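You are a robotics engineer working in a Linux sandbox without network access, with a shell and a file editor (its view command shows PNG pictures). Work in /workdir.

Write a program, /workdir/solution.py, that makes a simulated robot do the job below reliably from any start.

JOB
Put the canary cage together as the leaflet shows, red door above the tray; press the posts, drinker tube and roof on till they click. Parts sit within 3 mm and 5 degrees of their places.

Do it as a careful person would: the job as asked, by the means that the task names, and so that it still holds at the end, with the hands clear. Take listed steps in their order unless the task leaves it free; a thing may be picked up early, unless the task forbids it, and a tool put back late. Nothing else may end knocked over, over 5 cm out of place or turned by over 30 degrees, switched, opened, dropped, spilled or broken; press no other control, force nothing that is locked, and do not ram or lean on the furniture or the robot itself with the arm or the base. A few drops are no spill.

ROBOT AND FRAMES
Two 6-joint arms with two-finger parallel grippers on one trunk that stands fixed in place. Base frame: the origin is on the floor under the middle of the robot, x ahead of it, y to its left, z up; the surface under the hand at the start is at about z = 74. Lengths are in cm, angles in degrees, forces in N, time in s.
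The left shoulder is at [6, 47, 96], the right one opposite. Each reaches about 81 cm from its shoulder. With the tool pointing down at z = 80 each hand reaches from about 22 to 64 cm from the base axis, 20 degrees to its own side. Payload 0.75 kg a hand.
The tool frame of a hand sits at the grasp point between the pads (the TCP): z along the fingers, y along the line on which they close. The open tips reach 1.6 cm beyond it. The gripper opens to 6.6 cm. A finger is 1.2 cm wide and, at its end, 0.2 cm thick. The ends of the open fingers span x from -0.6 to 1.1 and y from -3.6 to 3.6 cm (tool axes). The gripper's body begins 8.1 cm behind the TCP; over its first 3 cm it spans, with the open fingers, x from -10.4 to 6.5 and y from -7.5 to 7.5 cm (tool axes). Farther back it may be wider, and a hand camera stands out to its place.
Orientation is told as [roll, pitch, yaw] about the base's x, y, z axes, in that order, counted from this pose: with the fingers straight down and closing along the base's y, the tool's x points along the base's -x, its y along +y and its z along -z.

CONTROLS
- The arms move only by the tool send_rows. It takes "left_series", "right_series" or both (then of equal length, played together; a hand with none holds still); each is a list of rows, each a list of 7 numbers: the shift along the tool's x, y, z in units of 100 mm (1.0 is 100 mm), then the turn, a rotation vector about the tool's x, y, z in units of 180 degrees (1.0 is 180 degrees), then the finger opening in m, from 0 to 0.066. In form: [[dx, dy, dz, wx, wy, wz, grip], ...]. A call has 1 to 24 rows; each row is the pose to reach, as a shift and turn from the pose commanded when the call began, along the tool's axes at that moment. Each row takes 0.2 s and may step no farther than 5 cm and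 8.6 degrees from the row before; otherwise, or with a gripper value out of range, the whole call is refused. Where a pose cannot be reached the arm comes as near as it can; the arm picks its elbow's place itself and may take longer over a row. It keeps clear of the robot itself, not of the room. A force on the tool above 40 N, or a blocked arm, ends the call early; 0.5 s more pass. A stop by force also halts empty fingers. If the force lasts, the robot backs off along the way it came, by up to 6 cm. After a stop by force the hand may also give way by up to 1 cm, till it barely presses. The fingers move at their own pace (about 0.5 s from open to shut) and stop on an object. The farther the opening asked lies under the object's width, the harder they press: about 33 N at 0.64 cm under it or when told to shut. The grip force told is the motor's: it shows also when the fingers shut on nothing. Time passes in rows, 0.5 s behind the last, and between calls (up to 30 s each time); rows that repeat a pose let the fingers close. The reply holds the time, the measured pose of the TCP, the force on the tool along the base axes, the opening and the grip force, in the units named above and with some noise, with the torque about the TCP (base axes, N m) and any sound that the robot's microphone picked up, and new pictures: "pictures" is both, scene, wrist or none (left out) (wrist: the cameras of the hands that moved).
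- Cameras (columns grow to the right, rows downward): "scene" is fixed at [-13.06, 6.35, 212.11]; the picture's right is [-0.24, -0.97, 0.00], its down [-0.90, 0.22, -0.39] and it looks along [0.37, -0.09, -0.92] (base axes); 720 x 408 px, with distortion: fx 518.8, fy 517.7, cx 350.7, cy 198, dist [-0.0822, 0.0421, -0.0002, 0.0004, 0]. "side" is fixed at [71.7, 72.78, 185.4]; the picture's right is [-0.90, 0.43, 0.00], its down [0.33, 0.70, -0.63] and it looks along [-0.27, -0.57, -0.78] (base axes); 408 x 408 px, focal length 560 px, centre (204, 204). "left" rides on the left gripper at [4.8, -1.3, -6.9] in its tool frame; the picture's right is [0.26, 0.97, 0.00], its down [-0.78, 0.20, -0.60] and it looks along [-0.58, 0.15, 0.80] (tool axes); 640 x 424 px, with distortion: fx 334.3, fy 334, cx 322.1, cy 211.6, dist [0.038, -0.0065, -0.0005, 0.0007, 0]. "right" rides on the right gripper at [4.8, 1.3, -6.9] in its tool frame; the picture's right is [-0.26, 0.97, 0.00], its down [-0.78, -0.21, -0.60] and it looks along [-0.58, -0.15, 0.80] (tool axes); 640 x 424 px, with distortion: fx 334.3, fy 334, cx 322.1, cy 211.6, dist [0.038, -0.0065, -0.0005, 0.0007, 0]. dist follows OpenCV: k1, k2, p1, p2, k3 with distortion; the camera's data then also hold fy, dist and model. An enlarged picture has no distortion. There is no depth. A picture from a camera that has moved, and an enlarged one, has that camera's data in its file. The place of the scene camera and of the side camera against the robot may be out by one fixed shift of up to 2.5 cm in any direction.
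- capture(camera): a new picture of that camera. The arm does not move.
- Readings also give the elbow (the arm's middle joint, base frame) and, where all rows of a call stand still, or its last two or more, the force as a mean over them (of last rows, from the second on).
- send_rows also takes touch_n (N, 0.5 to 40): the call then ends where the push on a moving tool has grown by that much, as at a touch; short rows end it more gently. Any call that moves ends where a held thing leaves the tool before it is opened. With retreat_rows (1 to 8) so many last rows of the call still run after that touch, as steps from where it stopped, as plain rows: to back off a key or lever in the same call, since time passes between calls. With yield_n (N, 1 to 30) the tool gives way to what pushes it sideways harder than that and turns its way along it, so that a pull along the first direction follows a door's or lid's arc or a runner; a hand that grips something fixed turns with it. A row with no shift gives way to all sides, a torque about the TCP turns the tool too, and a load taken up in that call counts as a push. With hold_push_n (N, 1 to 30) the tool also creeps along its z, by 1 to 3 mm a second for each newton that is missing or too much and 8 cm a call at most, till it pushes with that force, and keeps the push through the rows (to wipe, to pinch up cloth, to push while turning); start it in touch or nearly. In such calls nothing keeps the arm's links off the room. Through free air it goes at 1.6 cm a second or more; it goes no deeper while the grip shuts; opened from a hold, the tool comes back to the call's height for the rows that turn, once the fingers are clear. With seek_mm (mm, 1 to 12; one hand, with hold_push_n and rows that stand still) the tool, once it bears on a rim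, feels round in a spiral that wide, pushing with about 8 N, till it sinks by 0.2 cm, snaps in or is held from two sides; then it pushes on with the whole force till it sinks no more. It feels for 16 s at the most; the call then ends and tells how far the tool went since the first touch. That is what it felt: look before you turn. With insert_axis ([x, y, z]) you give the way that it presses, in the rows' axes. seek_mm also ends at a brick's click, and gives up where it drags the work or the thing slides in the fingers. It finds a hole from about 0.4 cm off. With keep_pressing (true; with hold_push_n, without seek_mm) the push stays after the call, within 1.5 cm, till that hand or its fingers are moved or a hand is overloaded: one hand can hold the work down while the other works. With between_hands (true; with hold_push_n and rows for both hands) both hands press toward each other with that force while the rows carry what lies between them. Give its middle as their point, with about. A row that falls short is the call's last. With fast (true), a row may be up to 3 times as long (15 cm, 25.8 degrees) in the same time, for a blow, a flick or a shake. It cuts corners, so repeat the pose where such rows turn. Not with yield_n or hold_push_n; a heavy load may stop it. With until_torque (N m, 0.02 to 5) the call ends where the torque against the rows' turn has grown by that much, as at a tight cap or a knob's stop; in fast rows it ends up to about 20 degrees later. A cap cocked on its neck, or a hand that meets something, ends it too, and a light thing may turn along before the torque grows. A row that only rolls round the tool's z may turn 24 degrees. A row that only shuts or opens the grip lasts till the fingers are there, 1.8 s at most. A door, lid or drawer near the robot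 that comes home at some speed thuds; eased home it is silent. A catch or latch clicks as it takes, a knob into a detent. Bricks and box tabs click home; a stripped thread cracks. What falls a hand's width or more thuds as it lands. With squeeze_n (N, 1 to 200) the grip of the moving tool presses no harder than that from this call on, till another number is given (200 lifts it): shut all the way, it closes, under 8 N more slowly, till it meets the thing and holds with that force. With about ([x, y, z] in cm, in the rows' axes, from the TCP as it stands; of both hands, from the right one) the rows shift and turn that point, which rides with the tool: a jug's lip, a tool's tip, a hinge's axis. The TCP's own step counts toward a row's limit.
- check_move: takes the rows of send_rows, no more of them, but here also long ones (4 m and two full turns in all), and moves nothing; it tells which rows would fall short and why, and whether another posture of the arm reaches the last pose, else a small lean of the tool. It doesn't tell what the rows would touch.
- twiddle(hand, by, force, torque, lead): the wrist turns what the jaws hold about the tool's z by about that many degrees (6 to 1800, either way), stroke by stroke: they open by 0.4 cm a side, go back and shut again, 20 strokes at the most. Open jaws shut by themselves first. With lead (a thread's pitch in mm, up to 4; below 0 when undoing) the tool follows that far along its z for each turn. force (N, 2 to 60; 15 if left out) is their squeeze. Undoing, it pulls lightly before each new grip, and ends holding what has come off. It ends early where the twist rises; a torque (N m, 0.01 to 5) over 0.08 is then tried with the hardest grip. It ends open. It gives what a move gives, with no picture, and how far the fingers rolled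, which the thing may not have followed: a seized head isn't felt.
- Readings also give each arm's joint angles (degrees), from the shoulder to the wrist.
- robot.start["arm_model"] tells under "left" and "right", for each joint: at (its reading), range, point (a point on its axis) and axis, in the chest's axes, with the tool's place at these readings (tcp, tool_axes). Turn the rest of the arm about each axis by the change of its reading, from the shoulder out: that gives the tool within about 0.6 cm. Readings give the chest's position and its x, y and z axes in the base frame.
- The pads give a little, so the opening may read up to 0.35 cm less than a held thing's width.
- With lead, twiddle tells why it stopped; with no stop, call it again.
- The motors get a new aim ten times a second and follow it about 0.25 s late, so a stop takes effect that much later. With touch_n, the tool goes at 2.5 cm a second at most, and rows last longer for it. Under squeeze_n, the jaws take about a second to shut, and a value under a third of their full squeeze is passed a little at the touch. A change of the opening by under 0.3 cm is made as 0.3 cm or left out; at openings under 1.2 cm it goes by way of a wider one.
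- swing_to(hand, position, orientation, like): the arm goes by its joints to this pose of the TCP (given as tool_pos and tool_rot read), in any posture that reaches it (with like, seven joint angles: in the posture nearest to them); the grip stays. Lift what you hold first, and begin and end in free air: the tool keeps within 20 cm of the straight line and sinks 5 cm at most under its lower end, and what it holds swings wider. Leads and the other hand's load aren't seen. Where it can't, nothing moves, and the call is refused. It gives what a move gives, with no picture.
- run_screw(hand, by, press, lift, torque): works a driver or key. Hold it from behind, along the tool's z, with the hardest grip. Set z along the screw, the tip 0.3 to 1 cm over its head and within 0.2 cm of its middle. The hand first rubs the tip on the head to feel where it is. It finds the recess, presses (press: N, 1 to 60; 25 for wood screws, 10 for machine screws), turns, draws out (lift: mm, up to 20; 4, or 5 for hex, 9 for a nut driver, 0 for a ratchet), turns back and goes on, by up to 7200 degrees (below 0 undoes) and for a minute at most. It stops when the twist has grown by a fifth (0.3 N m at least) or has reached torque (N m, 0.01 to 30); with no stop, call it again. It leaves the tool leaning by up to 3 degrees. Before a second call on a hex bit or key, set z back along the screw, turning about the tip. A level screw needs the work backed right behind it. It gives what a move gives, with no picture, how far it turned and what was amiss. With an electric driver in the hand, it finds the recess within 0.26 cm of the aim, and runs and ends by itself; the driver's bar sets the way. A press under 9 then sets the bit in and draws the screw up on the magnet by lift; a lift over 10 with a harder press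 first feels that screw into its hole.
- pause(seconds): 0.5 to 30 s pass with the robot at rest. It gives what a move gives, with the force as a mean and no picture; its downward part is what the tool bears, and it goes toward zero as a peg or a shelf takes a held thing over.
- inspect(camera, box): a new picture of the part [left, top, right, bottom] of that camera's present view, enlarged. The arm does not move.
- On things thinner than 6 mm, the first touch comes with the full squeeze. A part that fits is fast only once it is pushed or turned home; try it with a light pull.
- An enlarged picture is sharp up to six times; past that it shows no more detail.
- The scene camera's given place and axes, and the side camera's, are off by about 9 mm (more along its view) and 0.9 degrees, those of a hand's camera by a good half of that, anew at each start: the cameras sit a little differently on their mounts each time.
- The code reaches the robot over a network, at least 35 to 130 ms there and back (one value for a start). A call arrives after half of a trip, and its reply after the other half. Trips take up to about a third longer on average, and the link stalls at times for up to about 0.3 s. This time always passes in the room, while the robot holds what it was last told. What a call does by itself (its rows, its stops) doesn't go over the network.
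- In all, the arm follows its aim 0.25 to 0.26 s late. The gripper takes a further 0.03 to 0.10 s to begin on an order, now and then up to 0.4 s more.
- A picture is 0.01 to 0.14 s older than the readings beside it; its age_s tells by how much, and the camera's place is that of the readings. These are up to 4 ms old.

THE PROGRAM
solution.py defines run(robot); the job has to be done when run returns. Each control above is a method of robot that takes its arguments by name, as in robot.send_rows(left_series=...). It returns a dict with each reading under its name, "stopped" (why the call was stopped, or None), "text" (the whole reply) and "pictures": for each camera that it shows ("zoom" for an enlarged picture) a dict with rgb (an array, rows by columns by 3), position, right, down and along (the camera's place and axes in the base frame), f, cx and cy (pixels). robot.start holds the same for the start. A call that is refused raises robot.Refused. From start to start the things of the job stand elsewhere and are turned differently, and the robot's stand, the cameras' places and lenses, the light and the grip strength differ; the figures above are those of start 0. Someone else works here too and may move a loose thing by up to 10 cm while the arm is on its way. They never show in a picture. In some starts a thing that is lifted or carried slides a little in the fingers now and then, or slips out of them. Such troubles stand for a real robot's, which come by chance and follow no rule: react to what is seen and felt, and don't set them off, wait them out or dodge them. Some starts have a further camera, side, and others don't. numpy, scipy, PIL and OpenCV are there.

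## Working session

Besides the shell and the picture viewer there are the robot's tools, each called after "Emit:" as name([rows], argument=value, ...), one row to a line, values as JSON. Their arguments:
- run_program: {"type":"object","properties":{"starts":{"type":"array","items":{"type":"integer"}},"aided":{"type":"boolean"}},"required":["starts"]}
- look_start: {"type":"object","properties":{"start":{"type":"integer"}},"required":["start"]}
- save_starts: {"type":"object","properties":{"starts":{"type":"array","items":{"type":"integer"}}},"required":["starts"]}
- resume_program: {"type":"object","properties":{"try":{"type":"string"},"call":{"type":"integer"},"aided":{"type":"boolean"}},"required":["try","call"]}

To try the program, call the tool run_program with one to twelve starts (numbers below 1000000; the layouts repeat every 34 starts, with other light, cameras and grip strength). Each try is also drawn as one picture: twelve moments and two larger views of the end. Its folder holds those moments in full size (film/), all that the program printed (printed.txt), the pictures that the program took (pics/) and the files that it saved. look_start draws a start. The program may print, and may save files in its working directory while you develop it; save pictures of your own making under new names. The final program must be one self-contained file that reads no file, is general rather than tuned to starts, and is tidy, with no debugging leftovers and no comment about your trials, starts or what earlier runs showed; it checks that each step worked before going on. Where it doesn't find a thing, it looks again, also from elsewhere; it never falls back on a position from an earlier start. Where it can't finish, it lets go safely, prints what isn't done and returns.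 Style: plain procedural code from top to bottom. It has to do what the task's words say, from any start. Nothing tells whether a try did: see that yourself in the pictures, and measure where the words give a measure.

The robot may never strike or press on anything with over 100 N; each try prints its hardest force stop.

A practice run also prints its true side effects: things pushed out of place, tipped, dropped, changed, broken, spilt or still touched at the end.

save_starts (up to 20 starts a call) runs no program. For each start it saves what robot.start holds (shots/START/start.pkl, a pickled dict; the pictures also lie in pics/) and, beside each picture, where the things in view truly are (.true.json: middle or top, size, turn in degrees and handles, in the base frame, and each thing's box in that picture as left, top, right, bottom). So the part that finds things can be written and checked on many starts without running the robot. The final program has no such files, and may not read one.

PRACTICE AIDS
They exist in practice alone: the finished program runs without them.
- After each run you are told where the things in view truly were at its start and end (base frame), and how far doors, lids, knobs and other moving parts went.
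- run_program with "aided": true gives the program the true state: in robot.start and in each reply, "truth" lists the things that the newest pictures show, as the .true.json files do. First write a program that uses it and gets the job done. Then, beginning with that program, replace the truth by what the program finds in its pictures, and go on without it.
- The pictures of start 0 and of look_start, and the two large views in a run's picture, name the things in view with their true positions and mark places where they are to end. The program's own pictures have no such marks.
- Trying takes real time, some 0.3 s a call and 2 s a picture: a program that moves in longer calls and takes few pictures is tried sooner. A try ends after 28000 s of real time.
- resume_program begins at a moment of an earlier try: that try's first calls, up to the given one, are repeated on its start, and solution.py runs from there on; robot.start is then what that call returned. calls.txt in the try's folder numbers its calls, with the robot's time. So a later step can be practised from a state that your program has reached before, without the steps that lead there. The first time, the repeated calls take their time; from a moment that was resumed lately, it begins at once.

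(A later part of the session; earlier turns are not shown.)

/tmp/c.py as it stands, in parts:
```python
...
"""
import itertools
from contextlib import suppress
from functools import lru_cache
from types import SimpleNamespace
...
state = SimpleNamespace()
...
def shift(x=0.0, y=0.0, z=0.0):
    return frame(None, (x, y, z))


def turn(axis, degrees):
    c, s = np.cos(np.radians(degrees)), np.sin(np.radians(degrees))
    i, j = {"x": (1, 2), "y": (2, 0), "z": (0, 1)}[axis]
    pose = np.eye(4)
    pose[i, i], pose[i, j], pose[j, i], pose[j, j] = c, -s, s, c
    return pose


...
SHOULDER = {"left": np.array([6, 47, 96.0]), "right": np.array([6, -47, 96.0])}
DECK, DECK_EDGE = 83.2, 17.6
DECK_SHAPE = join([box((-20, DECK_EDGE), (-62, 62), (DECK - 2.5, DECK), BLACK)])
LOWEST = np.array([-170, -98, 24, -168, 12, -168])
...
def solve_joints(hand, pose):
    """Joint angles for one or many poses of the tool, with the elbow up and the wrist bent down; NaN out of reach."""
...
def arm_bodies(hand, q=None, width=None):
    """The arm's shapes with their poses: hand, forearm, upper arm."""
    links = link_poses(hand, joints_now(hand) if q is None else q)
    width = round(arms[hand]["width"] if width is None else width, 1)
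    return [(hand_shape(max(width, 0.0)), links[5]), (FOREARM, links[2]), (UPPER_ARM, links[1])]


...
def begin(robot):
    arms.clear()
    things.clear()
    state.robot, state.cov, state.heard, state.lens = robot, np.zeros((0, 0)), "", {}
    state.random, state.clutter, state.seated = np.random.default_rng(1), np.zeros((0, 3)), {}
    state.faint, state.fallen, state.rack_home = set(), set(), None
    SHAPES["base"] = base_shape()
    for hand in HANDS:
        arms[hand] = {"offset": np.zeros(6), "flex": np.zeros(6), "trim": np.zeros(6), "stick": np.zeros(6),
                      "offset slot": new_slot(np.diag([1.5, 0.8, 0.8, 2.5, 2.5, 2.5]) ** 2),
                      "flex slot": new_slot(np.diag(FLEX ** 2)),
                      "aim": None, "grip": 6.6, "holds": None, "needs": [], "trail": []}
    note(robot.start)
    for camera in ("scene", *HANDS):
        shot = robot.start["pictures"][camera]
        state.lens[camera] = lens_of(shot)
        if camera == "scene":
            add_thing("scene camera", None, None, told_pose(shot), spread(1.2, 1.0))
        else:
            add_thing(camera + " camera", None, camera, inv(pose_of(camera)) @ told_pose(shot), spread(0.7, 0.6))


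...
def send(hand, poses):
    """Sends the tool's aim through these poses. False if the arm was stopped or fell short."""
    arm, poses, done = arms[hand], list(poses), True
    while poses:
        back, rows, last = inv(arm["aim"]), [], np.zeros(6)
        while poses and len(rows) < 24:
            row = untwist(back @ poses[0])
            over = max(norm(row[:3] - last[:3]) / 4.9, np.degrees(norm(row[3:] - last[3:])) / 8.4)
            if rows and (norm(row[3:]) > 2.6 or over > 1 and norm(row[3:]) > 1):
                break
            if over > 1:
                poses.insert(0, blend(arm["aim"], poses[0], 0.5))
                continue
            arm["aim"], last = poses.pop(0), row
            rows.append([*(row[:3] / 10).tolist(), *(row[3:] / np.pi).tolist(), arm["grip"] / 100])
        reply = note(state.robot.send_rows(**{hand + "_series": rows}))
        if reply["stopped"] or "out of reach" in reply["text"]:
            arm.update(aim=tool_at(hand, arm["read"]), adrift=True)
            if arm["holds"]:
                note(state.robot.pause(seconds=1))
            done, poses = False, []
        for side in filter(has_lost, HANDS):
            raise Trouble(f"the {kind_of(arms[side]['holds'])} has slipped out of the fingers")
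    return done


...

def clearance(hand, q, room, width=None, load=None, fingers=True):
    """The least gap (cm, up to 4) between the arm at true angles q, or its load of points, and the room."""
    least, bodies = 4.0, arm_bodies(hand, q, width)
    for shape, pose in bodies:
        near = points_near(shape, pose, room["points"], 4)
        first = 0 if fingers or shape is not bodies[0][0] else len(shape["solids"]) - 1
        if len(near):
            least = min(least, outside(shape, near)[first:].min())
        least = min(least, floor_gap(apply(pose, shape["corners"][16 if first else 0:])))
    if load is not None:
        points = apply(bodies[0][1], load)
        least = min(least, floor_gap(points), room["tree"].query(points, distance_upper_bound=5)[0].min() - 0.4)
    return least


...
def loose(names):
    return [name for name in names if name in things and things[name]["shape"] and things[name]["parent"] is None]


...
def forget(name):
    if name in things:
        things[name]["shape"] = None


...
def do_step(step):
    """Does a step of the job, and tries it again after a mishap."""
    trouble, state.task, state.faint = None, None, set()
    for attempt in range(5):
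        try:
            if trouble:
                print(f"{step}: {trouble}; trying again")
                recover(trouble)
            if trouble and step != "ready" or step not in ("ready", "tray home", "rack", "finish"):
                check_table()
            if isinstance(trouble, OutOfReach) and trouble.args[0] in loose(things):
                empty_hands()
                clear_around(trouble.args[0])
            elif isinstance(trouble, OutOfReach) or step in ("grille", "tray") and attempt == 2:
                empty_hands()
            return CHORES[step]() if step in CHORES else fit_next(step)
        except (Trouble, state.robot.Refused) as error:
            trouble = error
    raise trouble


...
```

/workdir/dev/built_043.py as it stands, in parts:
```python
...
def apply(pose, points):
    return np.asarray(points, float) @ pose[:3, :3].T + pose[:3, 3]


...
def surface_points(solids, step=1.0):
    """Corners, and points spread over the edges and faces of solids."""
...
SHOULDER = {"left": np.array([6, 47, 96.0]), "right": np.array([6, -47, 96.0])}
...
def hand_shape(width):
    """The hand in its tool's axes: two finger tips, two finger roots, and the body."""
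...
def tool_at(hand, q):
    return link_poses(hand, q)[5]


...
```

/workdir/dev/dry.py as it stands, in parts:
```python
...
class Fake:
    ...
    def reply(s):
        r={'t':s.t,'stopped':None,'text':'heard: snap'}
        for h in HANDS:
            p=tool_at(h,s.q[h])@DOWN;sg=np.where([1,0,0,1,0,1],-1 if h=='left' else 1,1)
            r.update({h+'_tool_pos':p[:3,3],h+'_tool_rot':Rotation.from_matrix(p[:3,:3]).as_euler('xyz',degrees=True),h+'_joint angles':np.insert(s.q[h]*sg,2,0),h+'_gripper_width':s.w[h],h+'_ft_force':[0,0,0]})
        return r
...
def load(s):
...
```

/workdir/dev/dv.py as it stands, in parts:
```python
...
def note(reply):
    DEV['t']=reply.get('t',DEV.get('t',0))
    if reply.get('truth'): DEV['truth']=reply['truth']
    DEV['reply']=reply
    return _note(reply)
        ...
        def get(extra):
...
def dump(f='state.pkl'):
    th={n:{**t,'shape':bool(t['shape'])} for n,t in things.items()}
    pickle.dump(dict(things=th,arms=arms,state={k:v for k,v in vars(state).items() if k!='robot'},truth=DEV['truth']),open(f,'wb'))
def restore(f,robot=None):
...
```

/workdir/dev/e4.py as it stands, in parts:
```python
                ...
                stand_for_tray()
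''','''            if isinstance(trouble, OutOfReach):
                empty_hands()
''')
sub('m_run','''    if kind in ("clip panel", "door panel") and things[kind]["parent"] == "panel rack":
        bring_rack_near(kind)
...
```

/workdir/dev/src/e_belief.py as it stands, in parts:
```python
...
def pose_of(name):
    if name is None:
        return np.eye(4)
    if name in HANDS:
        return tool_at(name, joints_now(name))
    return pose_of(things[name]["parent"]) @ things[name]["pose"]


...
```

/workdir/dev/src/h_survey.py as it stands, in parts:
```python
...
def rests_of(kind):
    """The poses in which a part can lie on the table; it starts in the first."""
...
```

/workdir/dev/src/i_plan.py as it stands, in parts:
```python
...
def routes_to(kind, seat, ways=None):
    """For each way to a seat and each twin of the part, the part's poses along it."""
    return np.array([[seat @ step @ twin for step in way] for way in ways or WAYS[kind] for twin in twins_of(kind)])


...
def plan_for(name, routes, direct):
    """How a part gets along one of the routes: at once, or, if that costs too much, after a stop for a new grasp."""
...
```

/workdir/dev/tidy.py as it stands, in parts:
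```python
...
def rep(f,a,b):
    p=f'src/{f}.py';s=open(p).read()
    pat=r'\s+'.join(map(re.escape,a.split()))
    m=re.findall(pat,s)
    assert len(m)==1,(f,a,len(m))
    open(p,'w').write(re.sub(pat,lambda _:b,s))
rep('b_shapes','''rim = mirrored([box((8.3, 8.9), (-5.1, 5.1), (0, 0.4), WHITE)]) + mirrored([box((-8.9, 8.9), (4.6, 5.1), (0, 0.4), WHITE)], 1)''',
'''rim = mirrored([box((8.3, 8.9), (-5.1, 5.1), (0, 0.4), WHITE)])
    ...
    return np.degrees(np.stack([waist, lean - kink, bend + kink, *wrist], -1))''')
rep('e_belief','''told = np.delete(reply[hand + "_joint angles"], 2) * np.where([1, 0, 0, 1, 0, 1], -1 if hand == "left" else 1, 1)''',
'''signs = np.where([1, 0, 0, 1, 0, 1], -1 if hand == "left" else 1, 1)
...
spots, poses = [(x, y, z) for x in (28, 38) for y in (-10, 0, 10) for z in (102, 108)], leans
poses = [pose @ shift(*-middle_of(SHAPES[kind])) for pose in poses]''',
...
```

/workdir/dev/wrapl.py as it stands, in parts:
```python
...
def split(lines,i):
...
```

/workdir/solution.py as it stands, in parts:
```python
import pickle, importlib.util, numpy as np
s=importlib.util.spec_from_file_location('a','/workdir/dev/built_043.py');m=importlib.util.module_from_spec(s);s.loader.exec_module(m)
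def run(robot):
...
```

```bash
cd /workdir/dev; cp built_043.py ../solution.py; cat > /tmp/q.py <<'EOF'
import importlib.util,numpy as np,pickle,collections,re
s=importlib.util.spec_from_file_location('a','/workdir/dev/built_043.py');m=importlib.util.module_from_spec(s);s.loader.exec_module(m)
np.set_printoptions(precision=1,suppress=True)
out=pickle.load(open('/workdir/runs/045_start301/cm.pkl','rb'))
c=collections.Counter(re.sub(r'[\d.]+','N',t)[:400] for *_,t in out)
for k,v in c.most_common(8): print(v,repr(k))
EOF
python /tmp/q.py
```

```text
258 'every row is in reach'
10 'left hand would fall short: row N, N (row N: joint N at its end (N is at the shoulder); short by N cm and N degrees; another posture of the arm reaches the last pose)'
7 'right hand would fall short: row N, N (row N: joint N at its end (N is at the shoulder); short by N cm and N degrees; another posture of the arm reaches the last pose)'
6 "right hand would fall short: row N (row N: the arm would meet the robot's body; short by N cm and N degrees; no clear posture reaches the last pose from here)"
5 "right hand would fall short: row N (row N: the arm would meet the robot's body; short by N cm and N degrees; no clear posture reaches the last pose from here; it does with the tool turned by [-N, N, N] degrees about the base axes)"
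4 "right hand would fall short: row N (row N: the arm would meet the robot's body; short by N cm and N degrees; no clear posture reaches the last pose from here; it does with the tool turned by [N, N, -N] degrees about the base axes)"
4 'left hand would fall short: row N, N, N (row N: joint N at its end (N is at the shoulder); short by N cm and N degrees; another posture of the arm reaches the last pose)'
3 "right hand would fall short: row N (row N: the arm would meet the robot's body; short by N cm and N degrees; no clear posture reaches the last pose from here; it does with the tool turned by [-N, N, -N] degrees about the base axes)"
```

```bash
cd /workdir/dev; cat > /tmp/q.py <<'EOF'
import importlib.util,numpy as np,pickle,collections,re
s=importlib.util.spec_from_file_location('a','/workdir/dev/built_043.py');m=importlib.util.module_from_spec(s);s.loader.exec_module(m)
np.set_printoptions(precision=1,suppress=True,linewidth=200)
out=pickle.load(open('/workdir/runs/045_start301/cm.pkl','rb'))
hs=m.hand_shape(4.0);pts=m.surface_points(hs['solids'],0.7)
R=[]
for h,q,a,t in out:
    if 'joint' in t: 
        continue
    P=m.tool_at(h,q);C=m.apply(P,pts)
    d=np.maximum(C[:,0]-17.6,C[:,2]-83.2);r=np.linalg.norm(C[:,:2]-m.SHOULDER[h][:2],axis=1)
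    bad='short' in t
    sh=re.findall(r'short by ([\d.]+)',t)
    why=re.findall(r'row \d+: ([^;]*)',t)
    R.append((bad,d.min(),r.min(),C[r.argmin(),2],C[d.argmin()],pts[d.argmin()],q,sh,why,h,C))
print(collections.Counter((r[0],tuple(r[8][:1])) for r in R))
for r in sorted([r for r in R if r[0]],key=lambda r:r[1]): print(r[9][0],'deck %.1f r %.1f z %.1f'%r[1:4],r[4],r[5],r[6],r[7],r[8][0][-12:])
ok=[r for r in R if not r[0]]
print('ok deck gaps',np.sort([r[1] for r in ok])[:30]);print('ok r',np.sort([r[2] for r in ok])[:30])
pickle.dump(R,open('/tmp/R.pkl','wb'))
print(collections.Counter((h,re.findall(r'joint (\d)',t)[0]) for h,q,a,t in out if 'joint' in t))
print(np.array([q for h,q,a,t in out if 'joint' in t])[:12])
EOF
python /tmp/q.py
```

```text
Counter({(False, ()): 258, (True, ("the arm would meet the robot's body",)): 41, (True, ("the arm can't take that pose from this posture",)): 1})
r deck 0.2 r 28.9 z 93.8 [ 17.5 -13.1  83.4] [-0.7  2.5  0.7] [ 74.1  12.5 118.9 -16.8  45.4 -19.5] ['1.8'] robot's body
r deck 0.2 r 11.6 z 91.9 [ 17.8 -34.   83. ] [-0.9  2.7  0.1] [  16.    -2.3  151.8   42.4   47.  -157.2] ['2.2'] robot's body
r deck 0.2 r 4.5 z 104.0 [ 17.8 -50.6  83.1] [-1.2 -3.  -1. ] [-33.5 -30.8 171.   36.6  27.9  45.1] ['0.5'] robot's body
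r deck 0.2 r 11.3 z 94.1 [ 17.8 -32.3  83.1] [0.8 2.3 1.3] [ 71.2 -13.8 153.8 -33.9  46.6  50.8] ['1.3'] robot's body
r deck 0.3 r 8.8 z 89.8 [ 17.6 -46.5  83.5] [ 6.6 -1.6 -7.1] [ 20.9  19.5 149.2 -44.7  71.9 132.4] ['2.2'] robot's body
l deck 0.3 r 11.1 z 85.0 [17.8 50.3 83.5] [-0.5 -2.   1.6] [ 26.7  19.5 132.4  -1.3  85.4  -7.9] ['1.3'] robot's body
l deck 0.5 r 13.6 z 97.2 [17.9 22.  83.7] [ 2.3 -3.7 -3.2] [ -63.4    1.3  155.8  160.7   22.4 -141.8] ['1.1'] robot's body
l deck 0.5 r 30.2 z 98.9 [18.1  8.2 83.6] [-2.5 -4.1 -4.7] [-64.6  22.7 119.1 -12.7  17.7  52.9] ['2.1'] robot's body
r deck 0.5 r 7.7 z 90.5 [ 18.1 -50.8  83.5] [-1.7  3.5 -2.5] [ -11.3  -18.   164.4   -8.8   22.7 -112.6] ['1.5'] robot's body
r deck 0.5 r 9.8 z 90.3 [ 18.  -57.3  83.7] [-2.2 -3.8 -3.8] [-50.4  -7.2 158.1  43.6  34.1  20.1] ['2.2'] robot's body
r deck 0.7 r 11.3 z 88.6 [ 18.3 -44.7  83.7] [ 2.5 -3.8 -3.8] [ 24.4  17.  143.4 -24.3  58.5 110. ] ['1.0'] robot's body
l deck 0.7 r 12.1 z 85.1 [17.2 40.9 83.9] [ 0.7 -2.   1.6] [ -7.1   8.3 139.3 -18.6  75.9 164.2] ['1.3'] robot's body
r deck 0.7 r 14.1 z 106.3 [ 18.2 -25.6  83.9] [ 0.4 -2.   1.6] [ 60.8 -15.5 152.1  -6.   21.8 101.6] ['0.4'] robot's body
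r deck 0.7 r 23.7 z 90.2 [ 18.3 -21.6  83.9] [ 1.9  3.4 -2.2] [ 54.2  17.9 121.1   4.3  60.6  10.2] ['1.0'] robot's body
r deck 0.9 r 30.1 z 105.4 [18.5 -6.8 84.1] [0.7 2.  1.6] [ 84.3  14.2 119.  -49.1  39.2  55.8] ['0.3'] robot's body
r deck 1.1 r 5.6 z 90.5 [ 11.6 -60.7  84.3] [ 6.6 -2.5 -7.1] [ -89.9   -2.7  163.8   56.5   58.7 -150.5] ['2.2'] robot's body
r deck 1.1 r 9.9 z 87.8 [ 18.6 -45.8  84.3] [-11.8   2.3  -9.7] [-19.   -0.9 158.8 111.4  27.   82. ] ['1.0'] this posture
r deck 1.2 r 15.0 z 88.7 [ 18.8 -61.7  84. ] [ 2.5  3.8 -3.8] [ -38.5    6.5  142.3   -0.2   41.2 -107. ] ['0.4'] robot's body
r deck 1.4 r 11.8 z 95.9 [ 19.  -49.8  81. ] [-0.5 -2.   1.6] [-15.6  11.2 139.3  -2.1  63.6 152.2] ['2.2'] robot's body
l deck 1.4 r 10.6 z 88.2 [19.  49.2 82.5] [-2.8 -4.2 -5. ] [  0.6   4.8 155.5  29.1  25.3  85. ] ['1.5'] robot's body
l deck 1.6 r 0.5 z 94.5 [19.1 43.1 84.8] [-1.7  3.5 -2.5] [-12.7 -27.2 167.2  18.9  29.9 150.9] ['2.0'] robot's body
r deck 2.0 r 10.7 z 87.8 [ 18.9 -53.1  85.2] [-0.5 -2.3  1.3] [  7.4  17.2 135.  -18.2  89.8 -49.3] ['2.2'] robot's body
r deck 2.0 r 6.2 z 93.5 [ 19.6 -45.7  84.8] [1.  2.5 0.7] [ -44.8  -18.6  162.3   44.4   56.7 -145.8] ['0.6'] robot's body
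l deck 2.2 r 12.2 z 86.4 [16.6 40.  85.4] [-0.5 -2.   1.6] [-41.4   7.3 136.1   9.6  78.1  41.5] ['1.0'] robot's body
r deck 2.3 r 6.1 z 94.9 [ 18.3 -45.8  85.5] [ 0.7 -2.   1.6] [ -1.2 -30.5 156.8   0.1  54.4 111.3] ['1.4'] robot's body
r deck 2.5 r 5.6 z 91.9 [ 17.  -54.1  85.7] [-0.5 -2.3  1.3] [-95.   -6.  157.7  37.6  75.5 -54.8] ['0.9'] robot's body
l deck 2.6 r 6.5 z 92.1 [19.1 56.8 85.8] [ 0.8 -2.3  1.3] [ -25.3   -7.4  161.    48.7   71.8 -102.8] ['0.9'] robot's body
r deck 3.1 r 9.6 z 88.9 [ 17.4 -48.6  86.3] [ 0.8 -2.3  1.3] [ -17.8   13.7  134.     0.8   92.8 -151.4] ['1.6'] robot's body
r deck 3.3 r 10.3 z 96.1 [ 20.9 -47.7  84.4] [-0.5 -2.   1.6] [ 24.4  -1.6 144.1 -19.5  73.7 -76.6] ['0.9'] robot's body
r deck 3.5 r 9.7 z 87.9 [ 17.4 -50.4  86.7] [-0.5 -2.   1.6] [  2.8   3.2 138.8  -5.4  84.6 -10.3] ['1.7'] robot's body
r deck 3.7 r 5.2 z 96.9 [ 17.5 -40.5  86.9] [-11.8  -2.3  -9.4] [ 32.6 -14.8 157.6 -42.9  82.4 -50.5] ['0.5'] robot's body
r deck 3.8 r 6.8 z 94.8 [ 14.  -35.7  87. ] [ 2.7  7.5 -7.7] [ 82.8  -8.9 161.8 -54.8  75.8  87.4] ['0.3'] robot's body
l deck 3.8 r 1.2 z 94.6 [18.7 42.3 87. ] [ 0.7 -2.   1.6] [-102.5  -41.6  171.6   37.4   79.3 -134.3] ['1.1'] robot's body
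l deck 4.3 r 10.3 z 97.9 [19.8 54.  87.5] [-0.5 -2.   1.6] [ 44.9 -17.3 145.5  -9.5  71.7 -31.4] ['1.2'] robot's body
r deck 5.2 r 4.3 z 99.9 [ 16.8 -43.4  88.4] [ 0.7 -2.   1.6] [ 37.  -42.  156.7 -15.2  64.4 122.1] ['1.5'] robot's body
r deck 5.7 r 5.8 z 103.6 [ 15.1 -51.7  88.9] [-11.8  -2.3  -9.4] [ 24.5 -25.  167.5 -91.9  54.6 -93. ] ['1.5'] robot's body
r deck 6.9 r 4.2 z 99.8 [ 19.7 -49.1  90.1] [-0.5  2.   1.6] [-10.1 -41.5 152.3   0.1  71.5  69.8] ['1.3'] robot's body
l deck 7.0 r 5.0 z 100.5 [19.2 48.4 90.2] [-0.5  2.   1.6] [ -8.2 -37.4 150.7   9.3  75.6  77.8] ['1.1'] robot's body
r deck 7.0 r 5.1 z 93.6 [ 14.5 -42.6  90.2] [-11.8  -2.3  -9.4] [ 32.4 -35.9 162.2 -58.5  64.9 -83.2] ['0.3'] robot's body
r deck 7.0 r 2.2 z 113.3 [ 17.3 -49.9  90.2] [ 0.7 -2.   1.6] [ -1.1 -58.6 159.  -12.2  64.3 119.6] ['0.5'] robot's body
r deck 7.4 r 0.7 z 92.8 [ 16.8 -46.2  90.6] [-0.5  2.3  1.3] [111.2 -35.3 167.  -33.2  97.1  34.1] ['0.7'] robot's body
l deck 9.5 r 4.2 z 103.2 [21.7 49.2 92.7] [0.8 2.3 1.3] [-46.4 -16.1 148.4  40.3  91.7 140.6] ['0.3'] robot's body
ok deck gaps [0.3 0.4 0.5 0.6 0.7 0.7 0.7 0.7 0.8 0.8 0.8 0.9 1.  1.  1.1 1.1 1.1 1.1 1.1 1.1 1.2 1.2 1.2 1.2 1.2 1.3 1.3 1.3 1.3 1.4]
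ok r [3.8 4.1 5.  5.  5.  5.3 5.6 5.8 5.9 6.  6.  6.  6.5 6.7 6.8 6.8 6.9 7.  7.3 7.5 7.5 7.6 7.7 7.8 8.  8.  8.1 8.1 8.2 8.2]
Counter({('left', '6'): 19, ('right', '6'): 16, ('left', '4'): 4, ('right', '4'): 1})
[[ -52.3  -18.   164.9  104.8   16.7   56.4]
 [ -43.9    6.   145.4   64.5   26.9   88.5]
 [  -7.2   22.1  141.4   75.    38.2   89.8]
 [  52.7    5.9  142.5  -23.3   37.7 -157.6]
 [  84.2    6.7  132.7  -35.5   76.4 -114.9]
 [  87.3   10.2  142.6  -65.6   61.1  -93.6]
 [ -36.9  -19.   156.5   55.    27.2  130.7]
 [  63.1   57.1   62.1  -29.    92.1 -136.6]
 [  74.5   16.5  121.9  -57.7   30.8 -118.8]
 [  57.3  -39.5  150.1  -22.3   76.7 -162.4]
 [  66.8  -33.   152.3  -26.9   76.1 -162.8]
 [  29.2  -37.6  158.7  -56.9   35.1 -161.5]]
```

```bash
cd /workdir/dev; cat > /tmp/q2.py <<'EOF'
import numpy as np,pickle
R=pickle.load(open('/tmp/R.pkl','rb'))
S={'left':np.array([6,47]),'right':np.array([6,-47])}
bad=np.array([r[0] for r in R]);deck=np.array([r[1] for r in R])
res=[]
for rad in np.arange(5,14,.5):
  for H in np.arange(84,97,.5):
    g=np.array([np.maximum(np.linalg.norm(r[10][:,:2]-S[r[9]],axis=1)-rad,r[10][:,2]-H).min() for r in R])
    f=(g<0)|(deck<0.85)
    res.append((3*(bad&~f).sum()+(f&~bad).sum(),(bad&~f).sum(),(f&~bad).sum(),rad,H))
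for x in sorted(res)[:12]: print(x)
_,_,_,rad,H=min(res)
for r in R:
    g=np.maximum(np.linalg.norm(r[10][:,:2]-S[r[9]],axis=1)-rad,r[10][:,2]-H).min()
    if r[0] and g>=0 and r[1]>=.85: print(round(g,1),round(r[1],1),r[4].round(1),r[7])
EOF
python /tmp/q2.py; grep -n "floor_gap\|adrift" src/*.py
```

```text
(np.int64(40), np.int64(7), np.int64(19), np.float64(11.0), np.float64(91.0))
(np.int64(42), np.int64(5), np.int64(27), np.float64(11.5), np.float64(91.0))
(np.int64(42), np.int64(7), np.int64(21), np.float64(11.5), np.float64(90.5))
(np.int64(45), np.int64(4), np.int64(33), np.float64(12.5), np.float64(91.0))
(np.int64(46), np.int64(5), np.int64(31), np.float64(12.0), np.float64(91.0))
(np.int64(46), np.int64(7), np.int64(25), np.float64(11.0), np.float64(91.5))
(np.int64(47), np.int64(5), np.int64(32), np.float64(11.5), np.float64(91.5))
(np.int64(47), np.int64(9), np.int64(20), np.float64(10.0), np.float64(92.0))
(np.int64(47), np.int64(9), np.int64(20), np.float64(10.5), np.float64(91.5))
(np.int64(48), np.int64(9), np.int64(21), np.float64(10.0), np.float64(92.5))
(np.int64(48), np.int64(9), np.int64(21), np.float64(10.0), np.float64(93.0))
(np.int64(48), np.int64(10), np.int64(18), np.float64(10.5), np.float64(91.0))
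19.1 0.9 [18.5 -6.8 84.1] ['0.3']
4.0 1.2 [ 18.8 -61.7  84. ] ['0.4']
0.4 3.3 [ 20.9 -47.7  84.4] ['0.9']
2.3 1.4 [ 19.  -49.8  81. ] ['2.2']
1.2 2.2 [16.6 40.  85.4] ['1.0']
0.3 4.3 [19.8 54.  87.5] ['1.2']
2.6 9.5 [21.7 49.2 92.7] ['0.3']
src/f_motion.py:49:            arm.update(aim=tool_at(hand, arm["read"]), adrift=True)
src/f_motion.py:65:        arm.update(aim=aim, adrift=False)
src/f_motion.py:67:        arm.update(aim=tool_at(hand, arm["read"]) if arm["aim"] is None else arm["aim"], adrift=True)
src/f_motion.py:146:def floor_gap(points):
src/f_motion.py:160:        least = min(least, floor_gap(apply(pose, shape["corners"][16 if first else 0:])))
src/f_motion.py:163:        least = min(least, floor_gap(points), room["tree"].query(points, distance_upper_bound=5)[0].min() - 0.4)
src/f_motion.py:228:    if arms[hand].get("adrift", True):
src/i_plan.py:130:            free = min(floor_gap(tips), hand_gap(pose, width, room["fine"]))
src/i_plan.py:175:    if floor_gap(apply(route[0], room["load"])) < 0.5:
```

```bash
cd /workdir/dev; cat > t9.py <<'EOF'
exec(open('tidy.py').read().split("rep('b_shapes'")[0])
rep('a_geom','import itertools from contextlib','import itertools\nimport re\nfrom contextlib')
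rep('d_arm','DECK, DECK_EDGE = 83.2, 17.6','DECK, DECK_EDGE = 83.2, 17.6\nMOUNT_RADIUS, MOUNT_TOP = 10.2, 90.2')
rep('f_motion','back, rows, last = inv(arm["aim"]), [], np.zeros(6)','back, aims, rows, last = inv(arm["aim"]), [], [], np.zeros(6)')
rep('f_motion','arm["aim"], last = poses.pop(0), row','arm["aim"], last = poses.pop(0), row\n            aims.append(arm["aim"])')
rep('f_motion','''arm.update(aim=tool_at(hand, arm["read"]), adrift=True)''','''short = [aims[int(row) - 1] for row in re.findall(r"\\(row (\\d+):", reply["text"])]
            state.barred += [(hand, solve_joints(hand, aim) + arm["offset"]) for aim in short]
            arm.update(aim=tool_at(hand, arm["read"]), adrift=True)''')
rep('f_motion','''def clearance(hand, q, room, width=None, load=None, fingers=True):''','''def self_gap(hand, q, points):
    """How far points on a hand stay from its arm's mount. Postures like one that the robot declined count as close."""
    off_axis = norm(points[:, :2] - SHOULDER[hand][:2], axis=1)
    gaps = [(np.abs(q - barred).max() - 8) / 3 for side, barred in state.barred if side == hand]
    return min([np.maximum(off_axis - MOUNT_RADIUS, points[:, 2] - MOUNT_TOP).min(), *gaps])


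def clearance(hand, q, room, width=None, load=None, fingers=True):''')
rep('f_motion','''least, bodies = 4.0, arm_bodies(hand, q, width)''','''bodies = arm_bodies(hand, q, width)
    least = min(4.0, self_gap(hand, q, apply(bodies[0][1], bodies[0][0]["cloud"])))''')
rep('e_belief','state.faint, state.fallen, state.rack_home = set(), set(), None','state.faint, state.fallen, state.barred, state.rack_home = set(), set(), [], None')
rep('m_run','trouble, state.task, state.faint = None, None, set()','trouble, state.task, state.faint, state.barred = None, None, set(), []')
rep('m_run','''if isinstance(trouble, OutOfReach) and trouble.args[0] in loose(things): forget(trouble.args[0])''','''if isinstance(trouble, OutOfReach):
        state.barred = []
    if isinstance(trouble, OutOfReach) and trouble.args[0] in loose(things):
        forget(trouble.args[0])''')
EOF
python t9.py; python build.py /tmp/c.py; sed -n 60,120p dry.py; grep -n "def restore" -A14 dv.py; cat /workdir/runs/043_start301/pics/$(ls /workdir/runs/043_start301/pics | grep right.json | tail -1); ls /workdir/runs/043_start301/pics | tail -22
```

```text
unused top: set()
2988 lines, longest 120
        things[n]['pose']=max(best)[2]
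    top=(TB[0]>0).astype('u1');cells=np.vstack([np.argwhere(top),*(cells_of(apply(pose_of(n),things[n]['shape']['corners'])) for n in loose(things))])
    state.table=cv2.distanceTransform(cv2.fillConvexPoly(top,cv2.convexHull(cells[:,::-1].astype('i4')),1),cv2.DIST_L2,5)*CELL;state.clutter=np.zeros((0,3))
    state.robot=Fake();note(state.robot.reply());state.site=site_for_cage();state.keep_free=apply(state.site,FLOOR_PLAN);state.done=1
if __name__=='__main__':
    out=sys.stdout;os.makedirs('dry',exist_ok=True)
    for s in map(int,sys.argv[1].split(',')):
        sys.stdout=open(f'dry/{s}.txt','w',buffering=1);t0=time.process_time();load(s);fails=[]
        for k in range(1,int(sys.argv[2]) if len(sys.argv)>2 else len(STEPS)):
            log('STEP',k,STEPS[k],'cpu %.0f'%(time.process_time()-t0));dump(f'dry/{s}_{k}.pkl')
            try: do_step(STEPS[k])
            except Exception as e: dump(f'dry/{s}_f.pkl');traceback.print_exc(file=sys.stdout);fails.append(f'{k} {STEPS[k]}: {e}');break
        txt=open(f'dry/{s}.txt').read()
        print(s,'cpu %.0f t %.0f'%(time.process_time()-t0,state.robot.t),'grips',txt.count(' grip '),fails,file=out,flush=True)
98:def restore(f,robot=None):
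99-    D=pickle.load(open(f,'rb'));things.clear();arms.clear();arms.update(D['arms']);vars(state).update(D['state']);state.robot=robot;DEV['truth']=D['truth']
100-    SHAPES['base']=base_shape()
101-    for a in arms.values(): a.setdefault('trail',[])
102-    if 'fallen' not in D['state']: state.fallen=set()
103-    if 'faint' not in D['state']:
104-        state.faint,state.rack_home=set(),None
105-        if hasattr(state,'done'): state.done+=(state.done>10)-(state.done in (2,3))
106-    for t in D['things'].values(): t['votes']=float(np.ptp(t['votes'])) if np.ndim(t['votes']) else t['votes']
107-    if 'seated' not in D['state']:
108-        state.seated={n:t['pose'] for n,t in D['things'].items() if t['parent']=='base'}
109-        for n,p in state.seated.items():
110-            k=kind_of(n)
111-            if k=='post' or 'panel' in k: state.seated[n]=min([s@w for s in SEATS[k] for w in twins_of(k)],key=lambda q:sum(gap(p,q)));D['things'][n]['shape']=False
112-    for n,p in state.seated.items():
{"position": [31.99, -24.54, 88.85], "right": [-0.9532, 0.2438, 0.1788], "down": [0.2597, 0.3573, 0.8972], "along": [0.1548, 0.9016, -0.4039], "f": 334.3, "cx": 322.1, "cy": 211.6, "fy": 334.0, "dist": [0.038, -0.0065, -0.0005, 0.0007, 0], "model": "radial", "age_s": 0.114}756_zoom.json
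756_zoom.png
757_zoom.json
757_zoom.png
758_zoom.json
758_zoom.png
765_zoom.json
765_zoom.png
766_zoom.json
766_zoom.png
772_zoom.json
772_zoom.png
773_zoom.json
773_zoom.png
780_zoom.json
780_zoom.png
781_zoom.json
781_zoom.png
787_zoom.json
787_zoom.png
788_zoom.json
788_zoom.png
```

```bash
cd /workdir/dev; sed -i "s/^    if 'fallen' not in D\['state'\]: state.fallen=set()/&\n    state.barred=getattr(state,'barred',[])/" dv.py; (timeout 560 python dry.py 29,0,3,13 > d1.txt 2>&1) & (timeout 560 python dry.py 30,1,21,28 > d2.txt 2>&1); wait; cat d1.txt d2.txt
```

```text
29 cpu 167 t 766 grips 28 []
0 cpu 167 t 762 grips 27 []
3 cpu 148 t 761 grips 28 []
30 cpu 147 t 709 grips 26 []
1 cpu 160 t 667 grips 26 []
21 cpu 129 t 764 grips 28 []
```

```bash
cd /workdir/dev; cat > t10.py <<'EOF'
import dry
from dv import *
restore('dry/29_20.pkl');state.robot=dry.Fake();note(state.robot.reply());state.barred=[]
print(pose_of('tube')[:3,3],pose_of('roof')[:3,3])
for x,y,yaw in ((35.8,-41,30),(35.8,-41,210),(33,-42,120),(28,-46,0),(26,-50,90)):
    things['tube']['pose']=shift(x,y,74)@turn('z',yaw+90)@rests_of('tube')[0]
    routes=pose_of('foot')@routes_to('tube',SEATS['tube'][0]);state.barred=[]
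    for k in range(2):
        p=plan_for('tube',routes,9.0);h=p.get('hand')
        if not h: print(x,y,yaw,'none');break
        P=pose_of('tube')@p['hold'][1];q=solve_joints(h,P);qf=solve_joints(h,P@shift(z=-8))
        print(x,y,yaw,round(p['cost'],1),h,'stop' in p,q.round(0),'gap %.1f far %.1f'%(self_gap(h,q,apply(P,hand_shape(4.)['cloud'])),self_gap(h,qf,apply(P@shift(z=-8),hand_shape(4.)['cloud']))))
        state.barred.append((h,q))
EOF
timeout 500 python t10.py 2>&1 | tail -20; python build.py
```

```text
[ 29.01 -23.47  75.39] [ 48.98 -36.37  74.  ]
35.8 -41 30 4.9 right True [ 14.  27. 118.  -5.  50. -12.] gap 16.0 far 18.0
35.8 -41 30 5.0 right True [ 12.  20. 130.  -0.  31. -18.] gap 3.8 far 4.1
35.8 -41 210 5.8 right False [  1.  17. 152. 138.  21.  15.] gap 2.5 far -0.5
35.8 -41 210 5.0 right True [ 11.  19. 132.   0.  29. -19.] gap 12.8 far 12.8
33 -42 120 2.1 right False [ 34.  21. 140. -58.  36. -33.] gap 8.2 far 8.2
33 -42 120 5.1 right True [ 34.  20. 140. -58.  36. 146.] gap 8.2 far 8.2
28 -46 0 2.1 right False [  2.  27. 125.   1.  58.   1.] gap 10.8 far 14.8
28 -46 0 4.9 right True [  2.  18. 136.   1.  41.   1.] gap 3.1 far 4.1
26 -50 90 6.6 right False [ 22.  18. 149. -51.  37. -20.] gap 2.3 far 2.8
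26 -50 90 6.9 right True [  9.  11. 152. -39.  24. -45.] gap 2.3 far 2.3
unused top: set()
2988 lines, longest 120
```

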